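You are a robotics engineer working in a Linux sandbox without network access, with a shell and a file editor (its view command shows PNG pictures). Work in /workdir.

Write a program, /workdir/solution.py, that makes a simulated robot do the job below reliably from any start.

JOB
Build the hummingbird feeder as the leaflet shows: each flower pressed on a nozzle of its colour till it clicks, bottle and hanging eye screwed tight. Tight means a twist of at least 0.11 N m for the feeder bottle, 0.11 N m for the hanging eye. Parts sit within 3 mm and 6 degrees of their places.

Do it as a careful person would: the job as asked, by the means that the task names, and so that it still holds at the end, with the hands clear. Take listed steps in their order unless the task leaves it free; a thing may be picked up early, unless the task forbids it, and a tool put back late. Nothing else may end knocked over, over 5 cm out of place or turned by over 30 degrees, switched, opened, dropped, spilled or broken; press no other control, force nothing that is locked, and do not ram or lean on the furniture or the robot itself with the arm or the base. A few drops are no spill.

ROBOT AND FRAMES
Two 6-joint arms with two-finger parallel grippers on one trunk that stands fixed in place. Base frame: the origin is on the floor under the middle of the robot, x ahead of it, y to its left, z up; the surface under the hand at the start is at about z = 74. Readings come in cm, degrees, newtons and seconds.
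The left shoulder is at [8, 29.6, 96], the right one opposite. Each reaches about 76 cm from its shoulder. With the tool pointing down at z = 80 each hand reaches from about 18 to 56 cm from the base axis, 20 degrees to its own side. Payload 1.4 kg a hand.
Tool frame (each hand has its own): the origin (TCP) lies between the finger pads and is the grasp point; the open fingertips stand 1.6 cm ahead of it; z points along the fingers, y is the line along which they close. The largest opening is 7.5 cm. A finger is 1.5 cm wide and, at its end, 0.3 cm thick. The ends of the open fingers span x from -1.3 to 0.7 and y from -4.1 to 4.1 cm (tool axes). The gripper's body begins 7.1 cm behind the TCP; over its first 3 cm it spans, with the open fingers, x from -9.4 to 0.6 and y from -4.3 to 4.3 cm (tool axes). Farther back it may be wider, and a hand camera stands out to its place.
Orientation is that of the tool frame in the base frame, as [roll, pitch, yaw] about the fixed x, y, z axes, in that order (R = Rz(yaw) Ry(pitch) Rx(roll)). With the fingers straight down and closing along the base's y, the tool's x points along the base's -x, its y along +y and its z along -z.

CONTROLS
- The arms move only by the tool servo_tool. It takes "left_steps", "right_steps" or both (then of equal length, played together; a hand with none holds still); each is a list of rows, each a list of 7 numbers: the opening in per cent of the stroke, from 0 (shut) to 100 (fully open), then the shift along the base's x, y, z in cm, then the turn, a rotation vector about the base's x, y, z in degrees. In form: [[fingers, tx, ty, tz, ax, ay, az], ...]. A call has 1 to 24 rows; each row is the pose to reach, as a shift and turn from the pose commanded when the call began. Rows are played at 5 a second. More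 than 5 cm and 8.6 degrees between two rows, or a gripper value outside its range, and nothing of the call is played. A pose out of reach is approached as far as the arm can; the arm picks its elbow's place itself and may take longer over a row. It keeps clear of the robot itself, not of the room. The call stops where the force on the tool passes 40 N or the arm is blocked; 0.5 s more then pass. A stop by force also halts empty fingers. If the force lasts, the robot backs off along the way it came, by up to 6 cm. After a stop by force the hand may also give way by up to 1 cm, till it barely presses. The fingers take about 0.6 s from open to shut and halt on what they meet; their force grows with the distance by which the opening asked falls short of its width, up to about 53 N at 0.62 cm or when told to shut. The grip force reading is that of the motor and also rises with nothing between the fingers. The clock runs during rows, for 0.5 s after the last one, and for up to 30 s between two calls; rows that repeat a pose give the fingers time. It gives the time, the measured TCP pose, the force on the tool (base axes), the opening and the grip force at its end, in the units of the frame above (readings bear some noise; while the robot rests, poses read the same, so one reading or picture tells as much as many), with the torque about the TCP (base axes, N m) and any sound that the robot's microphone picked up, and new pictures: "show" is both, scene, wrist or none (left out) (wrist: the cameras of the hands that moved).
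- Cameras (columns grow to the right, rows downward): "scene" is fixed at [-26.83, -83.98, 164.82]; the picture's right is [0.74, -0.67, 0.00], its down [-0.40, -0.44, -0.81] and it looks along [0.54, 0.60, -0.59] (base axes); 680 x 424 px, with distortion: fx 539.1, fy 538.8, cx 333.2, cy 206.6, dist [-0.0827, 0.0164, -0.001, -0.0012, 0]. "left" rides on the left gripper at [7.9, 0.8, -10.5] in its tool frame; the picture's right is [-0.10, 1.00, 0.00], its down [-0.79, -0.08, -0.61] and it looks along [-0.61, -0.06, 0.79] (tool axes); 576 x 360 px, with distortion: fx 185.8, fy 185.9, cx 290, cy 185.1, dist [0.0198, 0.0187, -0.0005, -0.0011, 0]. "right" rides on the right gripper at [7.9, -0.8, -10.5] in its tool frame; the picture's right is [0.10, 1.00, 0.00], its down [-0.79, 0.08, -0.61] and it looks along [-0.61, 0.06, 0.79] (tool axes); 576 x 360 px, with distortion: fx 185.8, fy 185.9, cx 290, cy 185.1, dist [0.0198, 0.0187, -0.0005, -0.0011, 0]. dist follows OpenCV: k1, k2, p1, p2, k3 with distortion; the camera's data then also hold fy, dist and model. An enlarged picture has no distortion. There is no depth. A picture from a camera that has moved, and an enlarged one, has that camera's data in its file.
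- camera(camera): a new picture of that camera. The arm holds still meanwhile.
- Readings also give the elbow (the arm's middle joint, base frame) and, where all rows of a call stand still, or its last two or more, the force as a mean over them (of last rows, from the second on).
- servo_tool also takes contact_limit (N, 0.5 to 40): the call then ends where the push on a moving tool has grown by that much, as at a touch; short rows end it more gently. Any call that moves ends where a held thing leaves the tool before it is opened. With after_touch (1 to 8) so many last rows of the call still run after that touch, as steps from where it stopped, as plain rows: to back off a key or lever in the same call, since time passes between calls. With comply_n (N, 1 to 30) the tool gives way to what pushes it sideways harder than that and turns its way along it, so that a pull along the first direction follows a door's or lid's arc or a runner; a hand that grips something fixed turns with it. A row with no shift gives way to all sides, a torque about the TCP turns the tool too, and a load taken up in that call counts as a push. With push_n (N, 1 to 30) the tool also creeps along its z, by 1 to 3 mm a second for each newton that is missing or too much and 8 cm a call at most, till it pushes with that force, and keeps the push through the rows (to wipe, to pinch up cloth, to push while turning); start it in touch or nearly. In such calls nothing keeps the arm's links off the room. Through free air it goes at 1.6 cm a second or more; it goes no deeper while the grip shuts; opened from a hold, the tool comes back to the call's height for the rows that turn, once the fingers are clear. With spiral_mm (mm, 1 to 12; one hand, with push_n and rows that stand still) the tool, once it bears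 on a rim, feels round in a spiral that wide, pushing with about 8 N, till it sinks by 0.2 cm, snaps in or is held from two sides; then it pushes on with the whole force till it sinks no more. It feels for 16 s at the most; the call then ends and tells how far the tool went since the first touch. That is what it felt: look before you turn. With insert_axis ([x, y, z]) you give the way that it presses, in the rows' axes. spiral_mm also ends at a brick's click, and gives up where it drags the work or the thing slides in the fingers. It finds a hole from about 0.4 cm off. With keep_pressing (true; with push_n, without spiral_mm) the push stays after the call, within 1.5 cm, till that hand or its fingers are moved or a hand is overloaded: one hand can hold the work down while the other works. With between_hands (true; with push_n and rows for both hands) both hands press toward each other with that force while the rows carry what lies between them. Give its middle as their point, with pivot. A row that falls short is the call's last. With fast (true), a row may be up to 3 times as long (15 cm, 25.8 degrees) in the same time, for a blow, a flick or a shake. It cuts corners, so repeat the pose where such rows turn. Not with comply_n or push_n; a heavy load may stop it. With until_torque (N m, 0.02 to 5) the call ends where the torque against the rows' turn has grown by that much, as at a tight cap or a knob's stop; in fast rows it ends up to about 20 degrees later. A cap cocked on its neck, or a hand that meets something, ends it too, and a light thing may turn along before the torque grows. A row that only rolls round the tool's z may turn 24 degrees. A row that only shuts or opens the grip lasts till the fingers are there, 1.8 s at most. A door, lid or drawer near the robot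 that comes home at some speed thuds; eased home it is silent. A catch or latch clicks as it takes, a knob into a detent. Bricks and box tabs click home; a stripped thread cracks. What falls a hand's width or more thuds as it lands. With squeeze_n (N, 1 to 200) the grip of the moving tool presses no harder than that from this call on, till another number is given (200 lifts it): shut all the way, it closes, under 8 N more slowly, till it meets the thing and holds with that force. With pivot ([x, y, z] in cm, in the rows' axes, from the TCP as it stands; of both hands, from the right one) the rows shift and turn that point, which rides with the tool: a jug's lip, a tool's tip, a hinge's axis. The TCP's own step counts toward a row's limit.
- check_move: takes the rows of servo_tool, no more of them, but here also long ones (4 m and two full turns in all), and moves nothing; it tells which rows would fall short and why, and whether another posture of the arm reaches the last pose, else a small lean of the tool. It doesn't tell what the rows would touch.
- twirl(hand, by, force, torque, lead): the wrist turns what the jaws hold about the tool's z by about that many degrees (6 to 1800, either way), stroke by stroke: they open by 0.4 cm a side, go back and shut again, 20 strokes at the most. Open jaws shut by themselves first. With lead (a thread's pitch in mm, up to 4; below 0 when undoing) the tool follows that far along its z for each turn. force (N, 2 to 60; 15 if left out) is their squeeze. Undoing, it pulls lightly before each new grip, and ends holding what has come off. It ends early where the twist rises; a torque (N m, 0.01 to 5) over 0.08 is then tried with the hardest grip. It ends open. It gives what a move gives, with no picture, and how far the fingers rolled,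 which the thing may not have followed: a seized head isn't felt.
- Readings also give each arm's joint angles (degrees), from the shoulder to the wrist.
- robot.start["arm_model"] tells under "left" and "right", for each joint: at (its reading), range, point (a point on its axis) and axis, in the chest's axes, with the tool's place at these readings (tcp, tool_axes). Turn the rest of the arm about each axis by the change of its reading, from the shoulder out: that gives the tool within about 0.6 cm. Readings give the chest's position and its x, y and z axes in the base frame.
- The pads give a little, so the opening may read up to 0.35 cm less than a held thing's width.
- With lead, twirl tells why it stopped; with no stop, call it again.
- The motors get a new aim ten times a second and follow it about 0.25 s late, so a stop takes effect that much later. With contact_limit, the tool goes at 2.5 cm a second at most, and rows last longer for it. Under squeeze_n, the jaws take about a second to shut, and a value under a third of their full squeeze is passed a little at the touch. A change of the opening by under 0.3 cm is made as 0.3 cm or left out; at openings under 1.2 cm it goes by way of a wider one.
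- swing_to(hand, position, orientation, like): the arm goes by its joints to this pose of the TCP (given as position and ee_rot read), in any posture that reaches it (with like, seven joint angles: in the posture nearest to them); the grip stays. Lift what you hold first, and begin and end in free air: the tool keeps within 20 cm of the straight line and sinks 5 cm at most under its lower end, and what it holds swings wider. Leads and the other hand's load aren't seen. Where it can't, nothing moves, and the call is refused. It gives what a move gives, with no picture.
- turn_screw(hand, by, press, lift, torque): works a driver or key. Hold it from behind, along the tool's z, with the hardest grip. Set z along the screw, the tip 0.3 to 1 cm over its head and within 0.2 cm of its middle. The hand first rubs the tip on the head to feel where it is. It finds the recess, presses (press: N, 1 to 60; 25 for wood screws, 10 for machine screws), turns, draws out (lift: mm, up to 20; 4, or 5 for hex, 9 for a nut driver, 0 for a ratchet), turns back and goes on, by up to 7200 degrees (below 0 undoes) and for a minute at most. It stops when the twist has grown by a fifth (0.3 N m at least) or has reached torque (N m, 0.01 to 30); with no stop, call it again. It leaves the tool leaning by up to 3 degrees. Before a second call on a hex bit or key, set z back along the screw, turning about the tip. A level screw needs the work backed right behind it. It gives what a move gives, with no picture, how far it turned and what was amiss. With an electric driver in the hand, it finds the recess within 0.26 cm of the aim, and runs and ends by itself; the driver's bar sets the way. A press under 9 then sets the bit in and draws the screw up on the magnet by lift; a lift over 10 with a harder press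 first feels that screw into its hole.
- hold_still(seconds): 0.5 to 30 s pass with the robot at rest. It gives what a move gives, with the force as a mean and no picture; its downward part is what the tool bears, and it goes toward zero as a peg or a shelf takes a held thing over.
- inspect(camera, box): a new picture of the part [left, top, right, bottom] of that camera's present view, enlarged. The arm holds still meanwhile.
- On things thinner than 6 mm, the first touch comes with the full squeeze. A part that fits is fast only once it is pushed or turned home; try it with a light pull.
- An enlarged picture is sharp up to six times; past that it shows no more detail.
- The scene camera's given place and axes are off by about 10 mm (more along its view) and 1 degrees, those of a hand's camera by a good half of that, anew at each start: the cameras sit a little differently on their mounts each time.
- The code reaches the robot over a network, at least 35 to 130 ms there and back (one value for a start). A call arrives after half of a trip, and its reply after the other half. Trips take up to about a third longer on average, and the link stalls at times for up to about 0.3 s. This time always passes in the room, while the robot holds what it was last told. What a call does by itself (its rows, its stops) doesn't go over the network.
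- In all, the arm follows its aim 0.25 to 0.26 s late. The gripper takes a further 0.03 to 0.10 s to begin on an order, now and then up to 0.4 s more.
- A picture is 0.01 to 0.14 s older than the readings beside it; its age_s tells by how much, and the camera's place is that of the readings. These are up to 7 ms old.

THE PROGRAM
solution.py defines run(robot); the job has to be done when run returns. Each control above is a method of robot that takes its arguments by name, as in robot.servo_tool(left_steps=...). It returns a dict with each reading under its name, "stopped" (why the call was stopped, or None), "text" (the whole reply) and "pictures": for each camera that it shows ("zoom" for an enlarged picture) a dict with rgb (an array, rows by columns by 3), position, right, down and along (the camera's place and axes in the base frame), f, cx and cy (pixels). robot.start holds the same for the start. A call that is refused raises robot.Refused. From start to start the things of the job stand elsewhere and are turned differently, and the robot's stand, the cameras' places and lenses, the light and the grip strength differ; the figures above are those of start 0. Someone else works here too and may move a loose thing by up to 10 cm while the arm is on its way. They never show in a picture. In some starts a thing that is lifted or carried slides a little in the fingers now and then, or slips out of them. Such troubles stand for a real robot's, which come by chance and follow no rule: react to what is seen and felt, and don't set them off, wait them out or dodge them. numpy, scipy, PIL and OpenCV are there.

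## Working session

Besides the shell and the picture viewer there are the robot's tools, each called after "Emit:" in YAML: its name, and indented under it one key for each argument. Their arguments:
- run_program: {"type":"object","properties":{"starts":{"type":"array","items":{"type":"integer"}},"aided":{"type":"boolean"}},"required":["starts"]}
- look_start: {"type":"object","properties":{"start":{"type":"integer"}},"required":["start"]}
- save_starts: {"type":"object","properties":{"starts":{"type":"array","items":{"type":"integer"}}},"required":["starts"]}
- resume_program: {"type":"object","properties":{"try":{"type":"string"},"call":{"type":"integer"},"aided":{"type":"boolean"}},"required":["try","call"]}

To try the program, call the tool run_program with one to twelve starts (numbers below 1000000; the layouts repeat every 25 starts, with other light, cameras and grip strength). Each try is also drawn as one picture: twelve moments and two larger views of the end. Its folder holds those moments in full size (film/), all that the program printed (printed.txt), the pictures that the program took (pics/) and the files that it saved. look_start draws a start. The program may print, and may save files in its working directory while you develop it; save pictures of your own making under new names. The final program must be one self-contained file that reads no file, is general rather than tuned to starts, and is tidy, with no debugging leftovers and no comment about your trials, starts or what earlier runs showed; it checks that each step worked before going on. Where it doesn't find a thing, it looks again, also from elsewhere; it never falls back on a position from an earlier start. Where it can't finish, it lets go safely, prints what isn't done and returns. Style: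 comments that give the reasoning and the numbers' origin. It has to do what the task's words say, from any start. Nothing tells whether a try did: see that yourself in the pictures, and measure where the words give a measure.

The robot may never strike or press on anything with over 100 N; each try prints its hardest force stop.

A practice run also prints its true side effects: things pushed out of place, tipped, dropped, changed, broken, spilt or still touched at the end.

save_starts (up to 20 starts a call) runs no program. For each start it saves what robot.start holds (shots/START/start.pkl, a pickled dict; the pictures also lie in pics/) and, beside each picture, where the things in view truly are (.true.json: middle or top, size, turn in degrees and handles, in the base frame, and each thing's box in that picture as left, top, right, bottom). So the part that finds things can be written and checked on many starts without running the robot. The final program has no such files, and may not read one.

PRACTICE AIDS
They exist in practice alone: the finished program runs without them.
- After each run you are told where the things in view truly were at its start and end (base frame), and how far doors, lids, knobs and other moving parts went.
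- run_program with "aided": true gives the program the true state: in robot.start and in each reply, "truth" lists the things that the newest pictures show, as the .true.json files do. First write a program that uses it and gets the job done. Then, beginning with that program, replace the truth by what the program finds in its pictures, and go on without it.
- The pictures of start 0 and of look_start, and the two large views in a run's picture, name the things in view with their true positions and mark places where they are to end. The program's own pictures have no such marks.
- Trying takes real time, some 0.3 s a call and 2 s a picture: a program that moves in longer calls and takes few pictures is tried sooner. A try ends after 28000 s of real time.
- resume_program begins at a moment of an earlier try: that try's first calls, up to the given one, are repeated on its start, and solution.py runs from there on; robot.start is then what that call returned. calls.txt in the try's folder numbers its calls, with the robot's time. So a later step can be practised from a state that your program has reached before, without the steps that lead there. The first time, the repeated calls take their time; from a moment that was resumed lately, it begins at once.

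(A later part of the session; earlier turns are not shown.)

```bash
cd /workdir; cat src/60_bench.py src/65_survey.py
```

```text
# ------------------------------------------------- looking and finding room

# About how many cm the hand moves for a degree of each joint.
JOINT_SWEEP = np.array([.8, .7, .55, .4, .3, .2])
# The leaflet stands at the far side of the table, no nearer than this, and leans back by 1 in 2.
LEAFLET_X = 70
# The room to keep on the way from table, platform, things and leaflet. Over the table it is more
# than the small parts are high, in case one has been moved unseen.
WAY_ROOM = np.array([4.5, 2, 2, 0])


class Bench:
    """The robot at its table: what it believes, how it looks, and how it gets about."""

    def __init__(self, robot):
        self.robot, self.beliefs = robot, Beliefs()
        self.left, self.right = self.arms = [Arm(robot, self.beliefs, side) for side in SIDE]
        self.scene = Camera(self.beliefs, 'scene', None, picture_pose(robot.start['pictures']['scene']), 1.2, 1.0)
        self.lenses = {camera.name: View(robot.start['pictures'][camera.name], camera)
                       for camera in (self.scene, self.left.camera, self.right.camera)}
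        parts = [BASIN, COVER, HOOD, BOTTLE, CUP, EYE] + [YELLOW_FLOWER] * 3 + [WHITE_FLOWER] * 3
        self.things = [Thing(self.beliefs, part) for part in parts]
        self.basin, self.cover, self.hood, self.bottle, self.cup, self.eye, *self.flowers = self.things
        self.dish = Thing(self.beliefs, DISH)
        self.things.append(self.dish)
        self.random = np.random.default_rng(0)

    def other(self, arm):
        return self.right if arm is self.left else self.left

    def family(self, thing):
        """A thing with all that it rests on and all that rests on those, the lowest one first."""
        root = [t for t in [thing] + thing.carriers() if isinstance(t, Thing)][-1]
        return [root] + [t for t in self.things if root in t.carriers()]

    def lens(self, camera):
        """The camera's plain view as it would be now, for working out what it would show."""
        view = self.lenses[camera.name]
        view.T = camera.pose()
        return view

    def picture(self, camera, points=None):
        """A new picture, enlarged to the given points if there are any."""
        if points is None:
            return View(self.robot.camera(camera=camera.name)['pictures'][camera.name], camera)
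        lens = self.lens(camera)
        pixels = np.clip(lens.pixels(points), 0, lens.size)
        # Beyond 6 times, or 32 pixels to the cm, there is no more detail than the shapes have.
        least = max(1 / 6, lens.scale(np.mean(points, 0)) / 32)
        half = lens.size / 2 * np.clip(((np.ptp(pixels, axis=0) + 12) / lens.size).max(), least, 1)
        middle = np.clip((pixels.min(0) + pixels.max(0)) / 2, half, lens.size - half)
        box = np.r_[middle - half, middle + half].astype(int).tolist()
        return View(self.robot.inspect(camera=camera.name, box=box)['pictures']['zoom'], camera)

    def bodies(self, camera, without=()):
        """All that may stand before or behind a thing in that camera's pictures."""
        bodies = [(thing.part.solids, thing.pose()) for thing in self.things if thing.known and thing not in without]
        for arm in self.arms:
            bodies += arm.bodies(with_links=arm is not camera.parent)
        return bodies + [([PLATFORM], np.eye(4))]

    def match(self, view, thing, seen=None):
        """Fit a thing's outline in a view, within what is believed of both."""
        view.T = view.camera.pose()
        effect, doubt = self.beliefs.doubt(thing, view.camera, thing.about)
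        # No single picture is trusted beyond 0.2 mm and a sixth of a pixel, or 0.3 % in depth.
        ray = thing.middle - view.place
        doubt[:3, :3] += np.eye(3) * (0.02 + 0.16 / view.scale(thing.middle)) ** 2 + np.outer(ray, ray) * 0.003 ** 2
        doubt[3:, 3:] += np.eye(3) * 0.2 ** 2
        others = self.bodies(view.camera, [thing])
        return effect, Fit(view, thing.part.solids, thing.about, thing.pose(), doubt, others, seen)

    def measure(self, view, thing, least=0.55, seen=None):
        """Learn from a thing's outline in a view; false if it is not there."""
        effect, fit = self.match(view, thing, seen)
        if fit.quality < least or fit.surprise > 4.5:
            return False
        self.beliefs.learn(effect, fit)
        return True

    def measure_all(self, view, things):
        """Measure those things that the view takes in, large ones first; returns those seen."""
        things = [t for t in things if t.known and t.tracked and view.shows(view.pixels(t.middle), -3 * view.scale(t.middle))]
        things.sort(key=lambda t: -t.part.radius * view.scale(t.middle))
        return [thing for thing in things if self.measure(view, thing)]

    def look(self, camera, *things):
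        """Measure things in one picture enlarged to them; true if all were seen."""
        view = self.picture(camera, np.vstack([apply(t.pose(), t.part.skin) for t in things]))
        return all([self.measure(view, thing) for thing in things])

    def find_fingers(self, arm):
        """The camera sits up to a cm off its given place: fit it to the fingers that it sees."""
        hand = Node(self.beliefs, arm, np.eye(4), np.zeros(6))
        seen = 0
        for opening in (FULL_GAP, 2.5):
            arm.grip(opening)
            view = self.picture(arm.camera, apply(arm.pose(), grid([-3, 1.5], [-opening / 2 - 2.5, opening / 2 + 2.5], [-2, 2])))
            effect, doubt = self.beliefs.doubt(hand, arm.camera, hand.about)
            doubt += np.diag([0.02] * 3 + [0.1] * 3) ** 2
            fit = Fit(view, finger_solids(arm.gap), hand.about, arm.pose(), doubt, [([PALM], arm.pose())])
            if fit.quality > 0.55:
                self.beliefs.learn(effect, fit)
                seen += 1
        return seen == 2

    def obstacles(self, arm, ignore=()):
        """(pose inverse, bulk cylinders) of all that this arm and its load must not touch."""
        return [(inverse(t.pose()), t.part.bulk) for t in self.things
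                if t.known and t not in ignore and arm not in t.carriers()]

    def load(self, arm):
        """Points on all that the arm carries, in its tool frame."""
        back = inverse(arm.pose())
        return np.vstack([np.zeros((0, 3))] + [apply(back @ t.pose(), t.part.skin) for t in self.things if arm in t.carriers()])

    def room(self, arm, T, obstacles, points=np.zeros((0, 3))):
        """How far hand, forearm and more points of the tool frame are from the table, the
        platform, the obstacles and the leaflet."""
        elbow, pitch = skeleton(arm.side, joints_for(arm.side, T))[0][1:3]
        radii = np.r_[HAND_BALLS[:, 3], np.full(7, 4.0), np.zeros(len(points))]
        points = np.vstack([apply(T, HAND_BALLS[:, :3]), np.linspace(elbow, pitch, 7), apply(T, points)])
        height = points[:, 2] - TABLE_Z
        plate = np.maximum(PLATFORM.corners.min(0) - points, points - PLATFORM.corners.max(0))
        gaps = np.array([height, length(np.maximum(plate, 0)) - 0.5, LEAFLET_X + 0.5 * height - points[:, 0]])
        return np.insert((gaps - radii).min(1), 2, distance_to(obstacles, points, radii))

    def route(self, arm, T, wanted):
        """Joint readings on a way to T that keeps the `wanted` room, or None.

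        Where the straight way is barred, trees grow from both ends till they meet (RRT-connect).
        """
        obstacles = self.obstacles(arm)
        points = np.vstack([self.load(arm)] + [finger_points(gap) for gap in (arm.gap, arm.opening or arm.gap)])
        start, goal, ends = arm.q, arm.joints(T), [arm.pose(), T]
        rooms = [self.room(arm, end, obstacles, points) for end in ends]

        def free(q):
            # Near either end, the need grows from the room that this end has.
            here = arm.pose(q=q)
            needs = [room - 0.3 + 0.25 * length(here[:3, 3] - end[:3, 3]) for room, end in zip(rooms, ends)]
            return (self.room(arm, here, obstacles, points) >= np.min([wanted, *needs], 0)).all()

        def steps(a, b):
            return np.linspace(a, b, int(2 + length((b - a) * JOINT_SWEEP) / 1.5))[1:]

        def grow(tree, target):
            way = min(tree, key=lambda way: length((way[-1] - target) * JOINT_SWEEP))
            for k, q in enumerate(itertools.takewhile(free, steps(way[-1], target))):
                way = way + [q]
                if k % 3 == 2:
                    tree.append(way)
            return way

        trees, halfway = [[[start]], [[goal]]], forward(arm.side, (start + goal) / 2)
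        arches = [goal] + [joints_for(arm.side, shifted(halfway, rise * UP)) for rise in (3, 6, 10, 15)]
        for k in range(300):
            anywhere = start + self.random.random() * (goal - start) + self.random.normal(size=6) * min(3 + k, 25)
            first = grow(trees[k % 2], np.clip(arches[k] if k < len(arches) else anywhere, JOINT_LOW + 1, JOINT_HIGH - 1))
            second = grow(trees[1 - k % 2], first[-1])
            if np.allclose(first[-1], second[-1]):
                way = (first + second[::-1])[::-1 if k % 2 else 1]
                for _ in range(40 if k else 0):
                    i, j = sorted(self.random.integers(len(way), size=2))
                    cut = list(steps(way[i], way[j]))
                    if len(cut) < j - i and all(map(free, cut)):
                        way[i + 1:j + 1] = cut
                return way[2:-1:2] + [goal] if k else [goal]
        return None

    def travel(self, arm, T):
        way = self.route(arm, T, WAY_ROOM) or self.route(arm, T, WAY_ROOM / 2)
        if way is None:
            raise Trouble(f'there is no free way for the {arm.side} hand')
        arm.refuge = None
        arm.follow(way)
        if length(arm.place - T[:3, 3]) > 2:
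            raise Trouble(f'the {arm.side} hand did not get where it should')

    def park(self, arm):
        """Out to the side, clear of the other arm and of the scene camera's view."""
        T = pose([16, 55 * SIDE[arm.side], 99], hand_axes(70 * SIDE[arm.side]))
        if length(arm.place - T[:3, 3]) > 3:
            self.travel(arm, T)

    def take_turn(self, arm):
        """Only one arm at a time works over the table."""
        self.park(self.other(arm))


def distance_to(obstacles, points, radii=0.0):
    least = np.inf
    for back, bulk in obstacles:
        local = apply(back, points)
        out = length(local[:, :2])[:, None] - bulk[:, 0]
        over = np.maximum(bulk[:, 1] - local[:, 2:], local[:, 2:] - bulk[:, 2])
        gaps = np.hypot(np.maximum(out, 0), np.maximum(over, 0)) + np.minimum(np.maximum(out, over), 0)
        least = min(least, (gaps.min(1) - radii).min())
    return least


# ------------------------------------------------------- finding the parts

# Six overlapping patches of the table, each enough for one enlarged picture.
PATCHES = [grid([x - 19, x + 19], [y - 23, y + 23], [TABLE_Z]) for x in (35, 65) for y in (-39, 0, 39)]
# Places from which a hand looks over the table: bearing from the arm's foot (counted outwards),
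# distance, height and tilt. The first three take in all that the arm can reach.
LOOKOUTS = [(-40, 36, 97, 5), (-5, 42, 99, 15), (25, 34, 97, 0),
            (-25, 46, 90, 10), (10, 46, 90, 10), (-60, 42, 97, 0), (0, 26, 95, -10), (-15, 56, 90, 25)]


class Survey(Bench):

    def missing(self):
        return [thing for thing in self.things if not thing.found and thing is not self.dish]

    def search(self, view, wanted):
        """Search the table in a view for things of one kind; returns those that were found."""
        part, found = wanted[0].part, []
        for place in blobs(view, part, apply(wanted[0].rests[-1], part.middle)[2])[:10]:
            # A patch belongs to the thing that was right there, else to one that is missing, else
            # to the nearest one, which someone may have moved by 10 cm.
            claims = {t: length((t.middle - place)[:2]) if t.found else 3.5 for t in wanted if t not in found}
            thing = min(claims, key=claims.get, default=None)
            if thing is None or claims[thing] > 14 or view.scale(place) < (6 if part is EYE else 3.3):
                continue
            family = self.family(thing)
            others = self.bodies(view.camera, family)
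            if cast(others, view.place, unit(place - view.place)[None])[1][0] != GROUND:
                continue
            if distance_to(self.obstacles(None, family), place[None]) < 0.5:
                continue
            riders = [(t.part.solids, inverse(thing.pose()) @ t.pose()) for t in family if t is not thing]
            score, T, rest = max((sighting(view, part, rest, place, others, riders) for rest in thing.rests), key=lambda s: s[0])
            if score > LEAST_SCORE[part]:
                self.adopt(view, thing, T, rest)
                found.append(thing)
        return found

    def adopt(self, view, thing, T, rest):
        """Believe that a thing rests on the table where the view seems to show it at T."""
        upright = abs(rest[2, 2]) > 0.99
        rested = pose(R=rz(heading(T[:3, 0] * rest[0, 0] if upright else T[:3, 2]))) @ rest
        middle = apply(rested, thing.about)
        rested = shifted(rested, view.at_height(view.pixels(apply(T, thing.about)), middle[2]) - middle)
        thing.put(None, rested, on_table(10, 20, upright))
        thing.rests = [rest]
        effect, fit = self.match(view, thing, T)
        if fit.count:
            self.beliefs.learn(effect, fit)

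    def update(self, view):
        """Measure all that a view shows, and search it for what is missing or has been moved."""
        seen = self.measure_all(view, self.things)
        for part in LEAST_SCORE:
            wanted = [t for t in self.things if t.part is part and t.parent is None and t not in seen]
            if wanted:
                view.T = view.camera.pose()
                seen += self.search(view, wanted)
        return seen

    def sweep(self, camera, only_missing=True):
        """Go over the table with a camera: one plain picture, then patch by patch."""
        if camera is not self.scene:
            self.update(self.picture(camera))
        for patch in PATCHES:
            lens = self.lens(camera)
            if (self.missing() or not only_missing) and lens.shows(lens.pixels(patch.mean(0))):
                self.update(self.picture(camera, patch))

    def look_out(self, arm, lookout):
        """Take the hand to a lookout; false if the feeder is in the way there."""
        bearing, distance, z, tilt = lookout
        bearing *= SIDE[arm.side]
        T = pose(arm.foot[:3, 3] * [1, 1, 0] + rz(bearing) @ [distance, 0, z], hand_axes(bearing, tilt))
        if self.room(arm, T, self.obstacles(arm), finger_points(FULL_GAP))[2] < 3:
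            return False
        self.take_turn(arm)
        self.travel(arm, T)
        return True

    def survey(self):
        """Find all parts, and with their help the errors of arms and cameras."""
        for arm in self.arms:
            self.park(arm)
        self.sweep(self.scene, only_missing=False)
        for arm in self.arms[::-1]:
            fingers_seen = False
            for lookout in LOOKOUTS[:3]:
                self.look_out(arm, lookout)
                if not fingers_seen:
                    arm.learn_slack()
                    fingers_seen = self.find_fingers(arm)
                self.update(self.picture(arm.camera))
            if not fingers_seen:
                raise Trouble(f'the {arm.side} camera does not show its fingers')
        self.hunt()

    def hunt(self):
        """Look from more and more places until no part is missing."""
        arms = sorted(self.arms, key=lambda arm: -arm.place[0])
        for lookouts in (LOOKOUTS[:3], LOOKOUTS[3:]):
            for arm in arms:
                for lookout in lookouts:
                    if self.missing() and self.look_out(arm, lookout):
                        self.sweep(arm.camera)
                        self.sweep(self.scene)
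            for thing in self.missing():
                thing.rests = RESTS[thing.part]
        if self.missing():
            raise Trouble(f'the {self.missing()[0].name} is nowhere to be seen')
```

```bash
cd /workdir; cat src/70_handling.py
```

```text
# ------------------------------------------------------ picking and placing

# The middle of the pads' tips in the tool frame.
PAD_TIP = np.array([-0.15, 0, 1.52])
# Beyond these tilts the palm (negative) or the camera (positive) meets the table.
TILTS = (0, 10, -10, 20, -20, 30, -30, 38, -38, 44, 48, 52)
# Where a part is taken when it stands, lies or is upside down: height on its axis, width there,
# how far the tips go past that point, and how far above it the hand waits and looks.
FLOWER_GRIPS = [(1.78, 3.11, .8, 3.2), (1.78, 3.11, .8, 3.6), (.4, 1.8, .8, 3.2)]
GRIPS = {BASIN: [(4.4, 3.18, 1.3, 3.8)], COVER: [(1.3, 4.5, .65, 3.2)], HOOD: [(2.85, 2.7, .65, 3.2)],
         CUP: [(1.3, 4.4, .8, 3.2), (.95, 4.4, .9, 4.2), (.6, 4.4, .8, 3.2)],
         YELLOW_FLOWER: FLOWER_GRIPS, WHITE_FLOWER: FLOWER_GRIPS,
         BOTTLE: [(9.9, 5.6, 1.2, 3.6), (8.5, 5.6, .9, 4.9)], EYE: [(2.69, .86, .9, 2.8), (.55, 2.5, .6, 3.2)]}
# Squeeze in N: firm, as the parts are rigid and are pressed or twisted in the same grip.
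SQUEEZE = 40
# How far a held thing may shift and turn in the fingers on one way.
SLIDE = np.array([.15, .05, .15, 1.5, 2.5, 1.5])
# The feeder is built where the right hand can still turn the eye on its top, and both hands
# reach its nozzles. The basin's perch and a finger's room make the radius that is kept clear.
SITE_RADIUS = 11.5


class Grasp:
    """The fingers closing along `across` on a thing, tilted about that line."""

    def __init__(self, thing, grip, across, tilt):
        height, self.width, depth, self.rise = grip
        point, down = apply(thing.pose(), height * UP), unit(-UP + across * across[2])
        R = rot(-tilt * across) @ np.c_[np.cross(across, down), across, down]
        self.thing, self.point, self.opening = thing, height * UP, min(FULL_GAP, self.width + 1.5)
        self.held = inverse(pose(point - R @ (PAD_TIP - depth * UP), R)) @ thing.pose()
        # The tilt that the tool has when it holds the thing upright.
        self.slant = np.degrees(np.arctan2(-self.held[0, 2], -self.held[2, 2]))

    @property
    def T(self):
        return self.thing.pose() @ inverse(self.held)


def grasps(thing, tilts=TILTS):
    """The ways to take a thing as it stands or lies."""
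    T, part = thing.pose(), thing.part
    axis = T[:3, 2]
    if abs(axis[2]) > 0.8:
        # A flower sits firmly with one petal on one pad and two on the other; the eye by its flats.
        step = {72: 36, 180: 180}.get(part.period, 15)
        grip, lines = GRIPS[part][0 if axis[2] > 0 else 2], [rz(heading(T[:3, 0]) + a)[:, 0] for a in range(0, 360, step)]
    else:
        leans = range(-30, 31, 10) if part is BOTTLE else [0]
        grip, lines = GRIPS[part][1], [sign * rot(axis * lean) @ unit(np.cross(UP, axis)) for lean in leans for sign in (1, -1)]
    return [Grasp(thing, grip, across, tilt) for across in lines for tilt in tilts]


def backed_off(T, rise):
    """The tool drawn back, half along its fingers and half upwards, by about `rise` in height."""
    way = UP - T[:3, 2]
    return shifted(T, way * rise / max(way[2], 1.5))


def spun(T, step=15):
    return [T @ pose(R=rz(spin)) for spin in range(0, 360, step)]


class Goal:
    """Where a thing shall go: any of some `seats` in the frame of its host (None for the table).

    It is clear of the host at `clear` above its seat. `slants` is the range of Grasp.slant that
    will do, `sides` are the hands that may bring it, and `roll` is the best roll of the wrist.
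    """

    def __init__(self, host, seats, clear=0.5, slants=(-180, 180), sides=tuple(SIDE), roll=0):
        self.host, self.seats, self.clear, self.slants, self.sides, self.roll = host, seats, clear, slants, sides, roll

    def pose(self, seat, height=0.0):
        return shifted(seat if self.host is None else self.host.pose() @ seat, height * UP)


class Handling(Survey):

    def __init__(self, robot):
        super().__init__(robot)
        self.site = None
        # After a failure, chance enters the choices, so that the same thing is not tried again.
        self.whim = 0.0

    def choose(self, arm, options, gaps, roll=0, most=np.inf):
        """The best (cost, anything) of (tool poses, anything) options, or None.

        The arm must reach all poses of an option with room round hand and forearm. `gaps` lists
        (points of the tool frame, obstacles) that may come closer than that in the first pose.
        """
        rough = []
        for poses, extra in options:
            q = joints_for(arm.side, poses[0])
            if leeway(q) > -6:
                tilt = angle_between(poses[0][:3, 2], -UP)
                rough.append((tilt ** 2 / 60 + 0.04 * abs(q[5] - roll) + 0.05 * abs(q[4]) + self.whim * self.random.random(), poses, extra))
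        best, obstacles = None, self.obstacles(arm)
        for cost, poses, extra in sorted(rough, key=lambda option: option[0]):
            if cost >= most:
                break
            spare = min(leeway(arm.joints(T, 1)) for T in poses)
            cost += 1.5 * max(0, 8 - spare)
            if spare < 2 or cost >= most:
                continue
            body = min(self.room(arm, T, obstacles).min() for T in poses)
            tips = min(distance_to(near, apply(poses[0], points)) for points, near in gaps)
            cost += 15 * max(0, 1.2 - body) + 15 * max(0, 0.8 - tips)
            if body > 0.35 and tips > 0.15 and apply(poses[0], gaps[0][0])[:, 2].min() > TABLE_Z + 0.2 and cost < most:
                best, most = (cost, extra), cost
        return best

    def choose_grasp(self, arm, options, roll=0, most=np.inf):
        gaps = [(finger_points(options[0].opening), self.obstacles(arm, [options[0].thing]))]
        return self.choose(arm, [([g.T, backed_off(g.T, g.rise)], g) for g in options], gaps, roll, most)

    def choose_seat(self, arm, thing, held, width, goal, most=np.inf):
        """The best (cost, seat) for a thing that has the pose `held` in the tool frame."""
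        hosts = self.family(goal.host) if goal.host else []
        gaps = [(finger_points(width + 1.2), self.obstacles(arm, [thing])),
                (apply(held, thing.part.skin), self.obstacles(arm, [thing] + hosts))]
        options = [([goal.pose(seat, h) @ inverse(held) for h in (0, goal.clear + 1.5)], seat) for seat in goal.seats]
        return self.choose(arm, options, gaps, goal.roll, most)

    def plan(self, thing, goal):
        """The best (arm, grasp) with which a thing can be both taken and brought to a goal, or None."""
        groups = {}
        for grasp in grasps(thing):
            if goal.slants[0] <= grasp.slant <= goal.slants[1]:
                groups.setdefault(round(grasp.slant / 4), []).append(grasp)
        best, most = None, np.inf
        for key in sorted(groups, key=abs):
            for arm in (arm for arm in self.arms if arm.side in goal.sides):
                taking = self.choose_grasp(arm, groups[key], most=most)
                placing = taking and self.choose_seat(arm, thing, taking[1].held, taking[1].width, goal, most - taking[0])
                if placing:
                    best, most = (arm, taking[1]), taking[0] + placing[0]
        return best

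    def see(self, arm, thing):
        """Measure a thing on the table, or the feeder, from the hand that is over it."""
        if not self.look(arm.camera, thing) and not self.measure(self.picture(arm.camera), thing):
            self.family(thing)[0].found = False
            raise Trouble(f'the {thing.name} is not where it was')

    def see_held(self, arm):
        """Measure how the thing sits in the fingers, allowing for more and more of a slide."""
        thing = arm.held
        for share in (1, 3):
            thing.unsettle(SLIDE * share)
            view = self.picture(arm.camera, apply(thing.pose(), thing.part.skin * 1.15))
            if self.measure(view, thing):
                return
        raise Trouble(f'the {thing.name} does not sit in the {arm.side} hand as it did')

    def close_on(self, arm, grasp):
        """Bring the open fingers round a thing from just above it, and shut them."""
        thing = grasp.thing
        arm.slide(grasp.T, push=0)
        if length(arm.place - grasp.T[:3, 3]) > 0.6:
            raise Trouble(f'the fingers met something beside the {thing.name}')
        arm.grip(0, squeeze_n=SQUEEZE)
        if abs(arm.gap - grasp.width + 0.1) > 0.45:
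            raise Trouble(f'the fingers closed to {arm.gap} cm on the {thing.name}')
        # Closing centres the thing between the pads.
        held = inverse(arm.pose()) @ thing.pose()
        held[1, 3] -= apply(held, grasp.point)[1]
        thing.put(arm, held, [.05, .06, .05, .5, .5, 3])
        arm.held = thing

    def come_over(self, arm, grasp):
        """Wait with open fingers just above a grasp, and correct it by what the hand's camera shows."""
        self.take_turn(arm)
        arm.opening = grasp.opening
        self.travel(arm, backed_off(grasp.T, grasp.rise))
        for _ in range(3):
            self.see(arm, grasp.thing)
            hover = backed_off(grasp.T, grasp.rise)
            miss = length(arm.place - hover[:3, 3])
            if miss > 2.5 or min(leeway(arm.joints(T)) for T in (grasp.T, hover)) < -1:
                raise Trouble(f'the {grasp.thing.name} is not where its grasp was planned')
            arm.settle(hover, grasp.T[:3, 3] - hover[:3, 3])
            if miss < 0.5:
                break
        arm.refuge = hover[:3, 3]

    def pick(self, arm, grasp):
        self.come_over(arm, grasp)
        self.close_on(arm, grasp)
        arm.withdraw()
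        self.see_held(arm)

    def take(self, thing, goal):
        """Get a thing into a hand so that it can be brought to a goal; returns that arm.

        If no grasp suits both ends, the thing is first put down in a better place or position.
        """
        for _ in range(6):
            plan = self.plan(thing, goal)
            if plan:
                self.pick(*plan)
                return plan[0]
            self.fetch(thing, goal.sides)
        raise Trouble(f'no way is found to take the {thing.name}')

    def holding(self, arm, goal, seat, height):
        """The tool pose that holds the thing `height` above a seat."""
        return goal.pose(seat, height) @ inverse(arm.held.local())

    def carry(self, arm, goal):
        """Carry the held thing to above one of the goal's seats; returns that seat."""
        thing = arm.held
        choice = self.choose_seat(arm, thing, thing.local(), arm.gap, goal)
        if choice is None:
            raise Trouble(f'the {thing.name} cannot be brought to its place as it is held')
        self.travel(arm, self.holding(arm, goal, choice[1], goal.clear + 1.5))
        self.see_held(arm)
        return choice[1]

    def let_go(self, arm, host, T, deviation):
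        """Take the load off the held thing, believed at T on its host, and open the fingers."""
        arm.relax()
        thing, arm.held = arm.held, None
        thing.put(host, T, deviation)
        arm.refuge = backed_off(arm.pose(), 3.2)[:3, 3]
        arm.grip(arm.gap + 1.2)

    def berths(self, thing, rest, sides=tuple(SIDE)):
        """A goal of free places on the table, off the site and within easy reach of a hand."""
        upright, rest = abs(rest[2, 2]) > 0.99, shifted(rest, -apply(rest, thing.about) * [1, 1, 0])
        size = length(apply(rest, thing.part.skin)[:, :2]).max()
        obstacles, spots, seats = self.obstacles(None, [thing]), [], []
        for spot in grid(np.arange(26, 53, 2), np.arange(-46, 47, 2), [0]):
            arm = min((arm for arm in self.arms if arm.side in sides), key=lambda arm: arm.distance(spot))
            # At about 36 cm from its foot, an arm can tilt its hand furthest to all sides.
            off, from_site = abs(arm.distance(spot) - 36), length((spot - self.site)[:2])
            room = min(distance_to(obstacles, spot + [[0, 0, TABLE_Z + 1]]), from_site - SITE_RADIUS + 1.5) - size
            if off < (8 if upright else 5) and room > 2:
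                cost = 0.1 * length((spot - thing.middle)[:2]) + 0.3 * off + 2 * max(0, 7 - room) + 0.3 * max(0, 28 - from_site)
                spots.append((cost + self.whim * self.random.random() / 2, arm.bearing(spot), spot))
        for _ in range(4):
            if spots:
                _, bearing, spot = min(spots, key=lambda s: s[0])
                spots = [s for s in spots if length(s[2] - spot) > 7]
                # A lying thing can be stood up unless its foot points at the arm.
                for turn in [0] if upright else (180, 140, -140, 100, -100, 70, -70):
                    seats += spun(pose(spot, rz(bearing + turn)) @ rest, 15 if upright else thing.part.period or 20)
        return Goal(None, seats)

    def set_down(self, arm, goal, rest=STANDING):
        """Put the held thing on the table, and see that it stays there."""
        thing = arm.held
        seat = self.carry(arm, goal)
        self.measure_all(self.picture(arm.camera), [t for t in self.things if t is not thing])
        arm.settle(self.holding(arm, goal, seat, 1.2), -UP, 0.3)
        # The table's height is known to 3 mm; the soft joints make that a light touch.
        arm.slide(self.holding(arm, goal, seat, -0.3), 0.5, push=0)
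        self.let_go(arm, None, shifted(seat, (thing.middle - apply(seat, thing.about)) * [1, 1, 0]), on_table(0.3, 5, abs(rest[2, 2]) > 0.99))
        thing.rests = [rest]
        arm.withdraw()
        if not self.look(arm.camera, thing):
            thing.lose()
            raise Trouble(f'the {thing.name} did not stay where it was set down')

    def useful_rests(self, thing):
        """The rests that are no less upright than the present one, the best first."""
        rests = RESTS[thing.part][1:] if thing.part is EYE else RESTS[thing.part]  # the eye stands too shakily
        return [rest for rest in rests if rest[2, 2] > thing.rests[0][2, 2] - 0.1] or thing.rests

    def fetch(self, thing, sides=tuple(SIDE)):
        """Bring a thing within easy reach of those hands, as upright as one grasp allows."""
        for rest in self.useful_rests(thing):
            goal = self.berths(thing, rest, sides)
            plan = self.plan(thing, goal)
            if plan:
                self.pick(*plan)
                return self.set_down(plan[0], goal, rest)
        self.drag(thing)

    def drag(self, thing):
        """Lay the shut fingertips on a thing that is out of reach for a grasp, and draw it nearer."""
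        skin, others = apply(thing.pose(), thing.part.skin), self.obstacles(None, [thing])
        top = apply(thing.pose(), GRIPS[thing.part][0 if thing.pose()[2, 2] > 0.8 else 1][0] * UP)
        top[2] = TABLE_Z + TOPS[thing.part] if thing.pose()[2, 2] < 0.8 else TABLE_Z + thing.part.height
        for far, aside in itertools.product((11, 7, 4), (0, 25, -25, 50, -50)):
            for arm in sorted(self.arms, key=lambda arm: arm.distance(top)):
                bearing = arm.bearing(top)
                pull = -far * rz(bearing + aside)[:, 0]
                if min(distance_to(others, skin + pull * share) for share in (0.33, 0.67, 1)) < 0.8:
                    continue
                # A little beyond its middle, the push keeps the thing from tipping over towards the hand.
                point = top - 0.35 * unit(pull)
                turns = [hand_axes(bearing + swing, tilt) @ rz(roll) for swing in (0, 15, -15) for tilt in (20, 30, 40, 50, 56, 62, 68) for roll in (0, 90, -90)]
                poses = [pose(point - lowest_tip(R), R) for R in turns]
                choice = self.choose(arm, [([T, backed_off(T, 2.2), shifted(T, pull / 2), shifted(T, pull)], T) for T in poses], [(finger_points(0), others)])
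                if choice:
                    return self.draw(arm, thing, choice[1], pull)
        raise Trouble(f'the {thing.name} is out of reach')

    def draw(self, arm, thing, T, pull):
        self.take_turn(arm)
        offset = T[:3, 3] - thing.middle
        arm.opening = 4.0
        self.travel(arm, backed_off(T, 2.2))
        self.see(arm, thing)
        T = pose(thing.middle + offset, T[:3, :3])
        arm.grip(0)
        arm.settle(shifted(T, 0.9 * UP), -UP, 0.15)
        arm.slide(T, 0.5, push=3)
        start = arm.pose()
        arm.slide(shifted(start, pull), 0.8, push=3)
        thing.put(None, shifted(thing.pose(), (arm.place - start[:3, 3]) * [1, 1, 0]), on_table(1, 20, thing.pose()[2, 2] > 0.8))
        arm.slide(shifted(arm.pose(), 2.5 * UP))
        arm.refuge = None
        arm.grip(4.0)
        self.see(arm, thing)


# How high the place that is gripped stands on a part that lies.
TOPS = {BOTTLE: 5.62, EYE: 2.5, CUP: 4.46, YELLOW_FLOWER: 3.0, WHITE_FLOWER: 3.0}


def lowest_tip(R):
    """The way from the TCP to the lowest edge of the shut fingertips, for the tool axes R."""
    corners = finger_points(0)
    corners = corners[corners[:, 2] > 1.5] @ R.T
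    return corners[corners[:, 2] < corners[:, 2].min() + 0.1].mean(0)
```

```bash
cd /workdir; cat src/80_assembly.py
```

```text
# ------------------------------------------------------ building the feeder

# For each part on the feeder: the height of its seat on its host, how far above that it is clear
# of the host, and how far above it the post, nozzle or stem meets its hole. All from the shapes.
SEATS = {COVER: (2.62, 2.85, 2.8), YELLOW_FLOWER: (.4, .9, .86), WHITE_FLOWER: (.4, .9, .86), BOTTLE: (4.4, 1.1, 1.02),
         HOOD: (10.35, 6.3, 4.4), CUP: (13.75, 2.9, 2.8), EYE: (15.8, .85, .8)}
# Where the next tries aim if a part misses its hole: round the place where the hole was seen.
PECKS = [np.zeros(3)] * 2 + list(circle(0.16, 0, 5))
# The turn that takes each thread from its start to its stop.
THREADS = {BOTTLE: 900, EYE: 1090}
STROKE_ROLL = 106
# The twist in N m that counts as tight: the 0.11 asked for, and twice the error of its reading.
TIGHT = 0.15
TRIES = 8


class Assembly(Handling):

    def __init__(self, robot):
        super().__init__(robot)
        self.turned = {BOTTLE: 0, EYE: 0}
        self.running = {BOTTLE: [], EYE: []}

    def choose_site(self):
        """The place for the feeder that has the fewest things in its way."""
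        def cost(spot):
            crowd = sum(20 + max(0, SITE_RADIUS - gap) for gap in self.gaps_round(spot).values() if gap < SITE_RADIUS)
            return crowd + abs(self.right.distance(spot) - 33) + 0.5 * self.left.distance(spot)

        spots = grid(np.arange(28.5, 36), np.arange(-14, 0), [TABLE_Z])
        spots = spots[(np.abs(self.right.distance(spots) - 32.5) < 2.5) & (self.left.distance(spots) < 46.5)]
        self.site = min(spots, key=cost)

    def gaps_round(self, spot):
        return {t: length((apply(t.pose(), t.part.skin) - spot)[:, :2]).min() for t in self.things
                if t.known and t not in self.family(self.basin)}

    def place_basin(self):
        if self.site is None:
            self.choose_site()
        for _ in range(6):
            thing, gap = min(self.gaps_round(self.site).items(), key=lambda item: item[1])
            if gap < SITE_RADIUS - 1:
                self.fetch(thing, ('right',) if thing is self.bottle else tuple(SIDE))
        if length((self.basin.place - self.site)[:2]) > 1.5:
            goal = Goal(None, spun(pose(self.site)))
            self.set_down(self.take(self.basin, goal), goal)
        if length((self.basin.place - self.site)[:2]) > 1.5:
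            raise Trouble('the basin is not where it was to go')

    def goal_for(self, thing, host, places=((0, 0, 0),), **limits):
        """The goal of a part's seats on its host; a screwed part is brought to the start of its thread."""
        z, clear, catch = SEATS[thing.part]
        start = catch if thing.part in THREADS else 0
        seats = [seat for place in places for seat in spun(pose([*place[:2], z + start]), 10)]
        return Goal(host, seats, clear - start, **limits)

    def see_feeder(self, arm):
        """Measure the feeder and the held part together, from the hand and from the scene camera."""
        feeder, held = self.family(self.basin), [arm.held] if arm.held else []
        points = np.vstack([apply(t.pose(), t.part.skin) for t in feeder + held])
        seen = self.measure_all(self.picture(arm.camera), feeder + held)
        seen += self.measure_all(self.picture(self.scene, points), feeder + held)
        if not set(seen) & set(feeder):
            self.basin.found = False
            raise Trouble('the feeder is not where it was')
        return seen

    def offset(self, arm, goal, seat):
        """Where the held part is from its seat."""
        return arm.held.place - goal.pose(seat)[:3, 3]

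    def align(self, arm, goal, seat, aim=np.zeros(3)):
        """Hold the part just clear of its host and right over its seat."""
        for k in range(4):
            self.see_feeder(arm)
            if k and length((self.offset(arm, goal, seat) - aim)[:2]) < 0.1:
                return
            arm.settle(shifted(self.holding(arm, goal, seat, goal.clear + 0.6), aim), -UP, 0.08)
            arm.refuge = arm.place + UP
            self.see_held(arm)

    def thread_on(self, arm, goal, depth, push=0):
        """Bring the held part over its post, nozzle or stem until that is well inside its hole."""
        thing, seat = arm.held, self.carry(arm, goal)
        catch = SEATS[thing.part][2]
        for aim in PECKS:
            self.align(arm, goal, seat, aim)
            arm.slide(shifted(self.holding(arm, goal, seat, catch - depth), aim), 0.3, push)
            self.basin.unsettle(on_table(0.15, 1))
            if self.offset(arm, goal, seat)[2] < catch - 0.5 * depth:
                return seat
            arm.slide(self.holding(arm, goal, seat, goal.clear + 0.8))
            self.see_held(arm)
        raise Trouble(f'the {thing.name} does not find its hole')

    def leave(self, arm, goal, seat):
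        """Let go of a part on its seat."""
        turn = rz(heading((inverse(goal.host.pose()) @ arm.held.pose())[:3, 0]))
        self.let_go(arm, goal.host, pose(seat[:3, 3], turn), [.06, .06, .25, 1, 1, 3])
        self.basin.unsettle(on_table(0.3, 2))
        arm.withdraw()

    def height_of(self, arm, thing):
        """How far a part on the feeder is seen above its seat."""
        if thing not in self.see_feeder(arm) + [thing] * self.look(arm.camera, thing):
            thing.lose()
            raise Trouble(f'the {thing.name} is not on the feeder')
        return thing.local()[2, 3] - SEATS[thing.part][0]

    def stack(self, thing, host):
        """Lower the cover over the post, or the hood or the cup over the stem."""
        arm = self.right
        if thing.parent is not host:
            goal = self.goal_for(thing, host, slants=(-22, 55))
            arm = self.take(thing, goal)
            seat = self.thread_on(arm, goal, 1.0)
            # Whatever holds it, a light part goes where the post or stem leads it.
            arm.slide(shifted(arm.pose(), (-0.35 - self.offset(arm, goal, seat)[2]) * UP), 0.5, push=0)
            if self.offset(arm, goal, seat)[2] > 0.6:
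                raise Trouble(f'the {thing.name} sticks above its seat')
            self.leave(arm, goal, seat)
        if abs(self.height_of(arm, thing)) > 0.3:
            raise Trouble(f'the {thing.name} is not down on its seat')

    def free_nozzles(self, part):
        taken = [flower.local()[:2, 3] for flower in self.flowers if flower.parent is self.cover]
        places = [nozzle_place(k) for k in range(part is WHITE_FLOWER, 6, 2)]
        return [place for place in places if all(length(place[:2] - other) > 2 for other in taken)]

    def press(self, arm):
        """Bear down harder and harder until the flower clicks; false if it does not."""
        T = arm.pose()
        for push in (14, 20, 26, 32):
            if 'snap' not in arm.heard:
                arm.slide(T, 0.5, push)
        return 'snap' in arm.heard

    def fit_flower(self, part):
        """Press one more flower on a nozzle of its colour."""
        loose = [flower for flower in self.flowers if flower.part is part and flower.parent is None]
        flower = min(loose, key=lambda flower: min(arm.distance(flower.place) for arm in self.arms))
        # Held at more of a slant, it would turn in the fingers when pressed.
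        goal = self.goal_for(flower, self.cover, self.free_nozzles(part), slants=(-12, 22))
        arm = self.take(flower, goal)
        arm.heard = ''
        seat = self.thread_on(arm, goal, 0.5, push=6)
        clicked = self.press(arm)
        self.leave(arm, goal, seat)
        height = self.height_of(arm, flower)
        if not clicked or height > 0.3:
            print('flower', clicked, height)

    def arc(self, arm, axis, until, step):
        """Joint readings that turn the upright tool about an upright axis as far as the roll `until`."""
        T, path = arm.pose(), []
        T = pose(axis) @ pose(R=turn_onto(T[:3, 2], -UP)) @ pose(-axis) @ T
        for k in range(40):
            q = arm.joints(pose(axis, rz(step * k)) @ pose(-axis) @ T)
            if k and (q[5] - until) * step > 0:
                break
            path.append(q)
        return path

    def regrip(self, arm, thing):
        """Take a part that sits on its thread from above, with the wrist turned far back."""
        def best_grasp():
            options = [(arm.joints(grasp.T)[5], grasp) for grasp in grasps(thing, [0])]
            return max((option for option in options if option[0] < STROKE_ROLL + 3), key=lambda option: option[0])

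        roll, grasp = best_grasp()
        if length(arm.place - grasp.T[:3, 3]) > 1.2 or angle_between(arm.pose()[:3, 2], -UP) > 8:
            grasp.opening = 2 * thing.part.radius + 1.8
            self.come_over(arm, grasp)
        else:
            arm.grip(2 * thing.part.radius + 2.2)
            arm.follow(self.arc(arm, apply(thing.pose(), grasp.point), roll, 18), fast=True)
            self.measure_all(self.picture(arm.camera), self.family(thing))
            grasp = best_grasp()[1]
            arm.settle(shifted(grasp.T, 0.3 * UP), -UP, 0.15)
        self.close_on(arm, grasp)

    def stroke(self, arm, host, push):
        """Turn the held part clockwise as far as the wrist goes, and let go; returns the twists read."""
        thing, twists = arm.held, []
        try:
            path = self.arc(arm, apply(thing.pose(), GRIPS[thing.part][0][0] * UP), -STROKE_ROLL, -7)
            arm.follow(path[:1], 1, push)
            for first in range(1, len(path), 6):
                arm.follow(path[first:first + 6], 3, push)
                twists.append(arm.twist)
            self.turned[thing.part] += 7 * (len(path) - 1)
        finally:
            z, _, catch = SEATS[thing.part]
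            z += catch * max(0, 1 - self.turned[thing.part] / THREADS[thing.part])
            turn = rz(heading((inverse(host.pose()) @ thing.pose())[:3, 0]))
            self.let_go(arm, host, pose(z * UP, turn), [.03, .03, .15, .3, .3, 4])
            self.basin.unsettle(on_table(0.35, 0))
        return twists

    def screw(self, thing, host):
        """Screw the bottle on the post, or the eye on the stem.

        The feeder is held by its friction on the table alone, so it turns along once the thread is
        tight, at a twist that grows with the push: about 0.01 N m for each N. Nothing can strip.
        """
        arm, part = self.right, thing.part
        for rider in self.flowers + [self.cover]:
            rider.tracked = False
        if thing.parent is not host:
            self.turned[part], self.running[part] = 0, []
            # The bottle is turned in the grip that brings it; the lying eye can only be brought from the side.
            limits = dict(slants=(-3, 3), sides=('right',), roll=STROKE_ROLL) if part is BOTTLE else dict(slants=(-88, 88))
            goal = self.goal_for(thing, host, **limits)
            bringer = self.take(thing, goal)
            seat = self.carry(bringer, goal)
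            self.align(bringer, goal, seat)
            bringer.slide(self.holding(bringer, goal, seat, -0.5), 0.25, push=0)
            if part is EYE:
                self.leave(bringer, goal, seat)
                self.height_of(bringer, thing)
        push = 18
        for _ in range(16):
            if arm.held is None:
                self.regrip(arm, thing)
            if self.turned[part] < THREADS[part] - 60:
                early = self.turned[part] < THREADS[part] - 400
                twists = self.stroke(arm, host, 10)
                self.running[part] += twists * early
                continue
            # What the joints' own friction adds to the reading is known from the easy turns.
            twist = np.median(self.stroke(arm, host, push)) - np.median(self.running[part])
            print('twist', twist, 'push', push)
            if twist >= TIGHT:
                break
            push = min(32, push + 5)
        else:
            raise Trouble(f'the {thing.name} does not come tight')
        arm.grip(2 * part.radius + 2.2)
        arm.refuge = arm.place + (3.6 if part is BOTTLE else 2.8) * UP
        arm.withdraw()
        thing.unsettle([0, 0, .3, 0, 0, 0])
        if abs(self.height_of(arm, thing)) > 0.3:
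            raise Trouble(f'the {thing.name} is tight before it is down')

    def recover(self):
        """After a failure: hands back and empty, and every part found again."""
        for arm in self.arms:
            if arm.held is not None and arm.gap < EMPTY_GAP:
                arm.held.lose()
                arm.held = None
            if arm.refuge is not None:
                arm.relax()
                if arm.held is None:
                    arm.grip(max(arm.opening, arm.gap + 1.2, 3))
                arm.withdraw()
        for arm in self.arms:
            if arm.place[0] > 22:
                self.update(self.picture(arm.camera))
        for arm in self.arms:
            if arm.held is not None:
                self.sweep(self.scene)
                self.put_away(arm)
        self.hunt()

    def put_away(self, arm):
        """Put the held thing on the table, as upright as the grip allows."""
        thing = arm.held
        for rest in RESTS[thing.part]:
            goal = self.berths(thing, rest)
            if (rest is not STANDING or thing.part is not EYE) and self.choose_seat(arm, thing, thing.local(), arm.gap, goal):
                return self.set_down(arm, goal, rest)
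        raise Trouble(f'no place is found for the {thing.name}')

    def steps(self):
        """The leaflet's steps, in its order."""
        flowers = [(f'{part.name} {k + 1}', self.fit_flower, part) for part in (YELLOW_FLOWER, WHITE_FLOWER) for k in range(3)]
        return [('finding the parts', self.survey), ('basin', self.place_basin), ('cover', self.stack, self.cover, self.basin), *flowers,
                ('bottle', self.screw, self.bottle, self.basin), ('hood', self.stack, self.hood, self.bottle),
                ('ant cup', self.stack, self.cup, self.bottle), ('hanging eye', self.screw, self.eye, self.bottle)]

    def attempt(self, name, step, *arguments):
        """Do a step, trying again after each failure; false if it cannot be done."""
        for tries in range(TRIES):
            self.whim = 4.0 * tries
            try:
                if tries:
                    self.recover()
                step(*arguments)
                return True
            except Trouble as trouble:
                print(f'{name}: {trouble}')
        return False

    def clear_hands(self):
        for arm in sorted(self.arms, key=lambda arm: -arm.place[0]):
            self.park(arm)


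def run(robot):
    job = Assembly(robot)
    steps = job.steps()
    while steps and job.attempt(*steps[0]):
        steps.pop(0)
    job.attempt('clearing the hands', job.clear_hands)
    print('Not done: ' + ', '.join(step[0] for step in steps) if steps else 'The feeder is built.')
```

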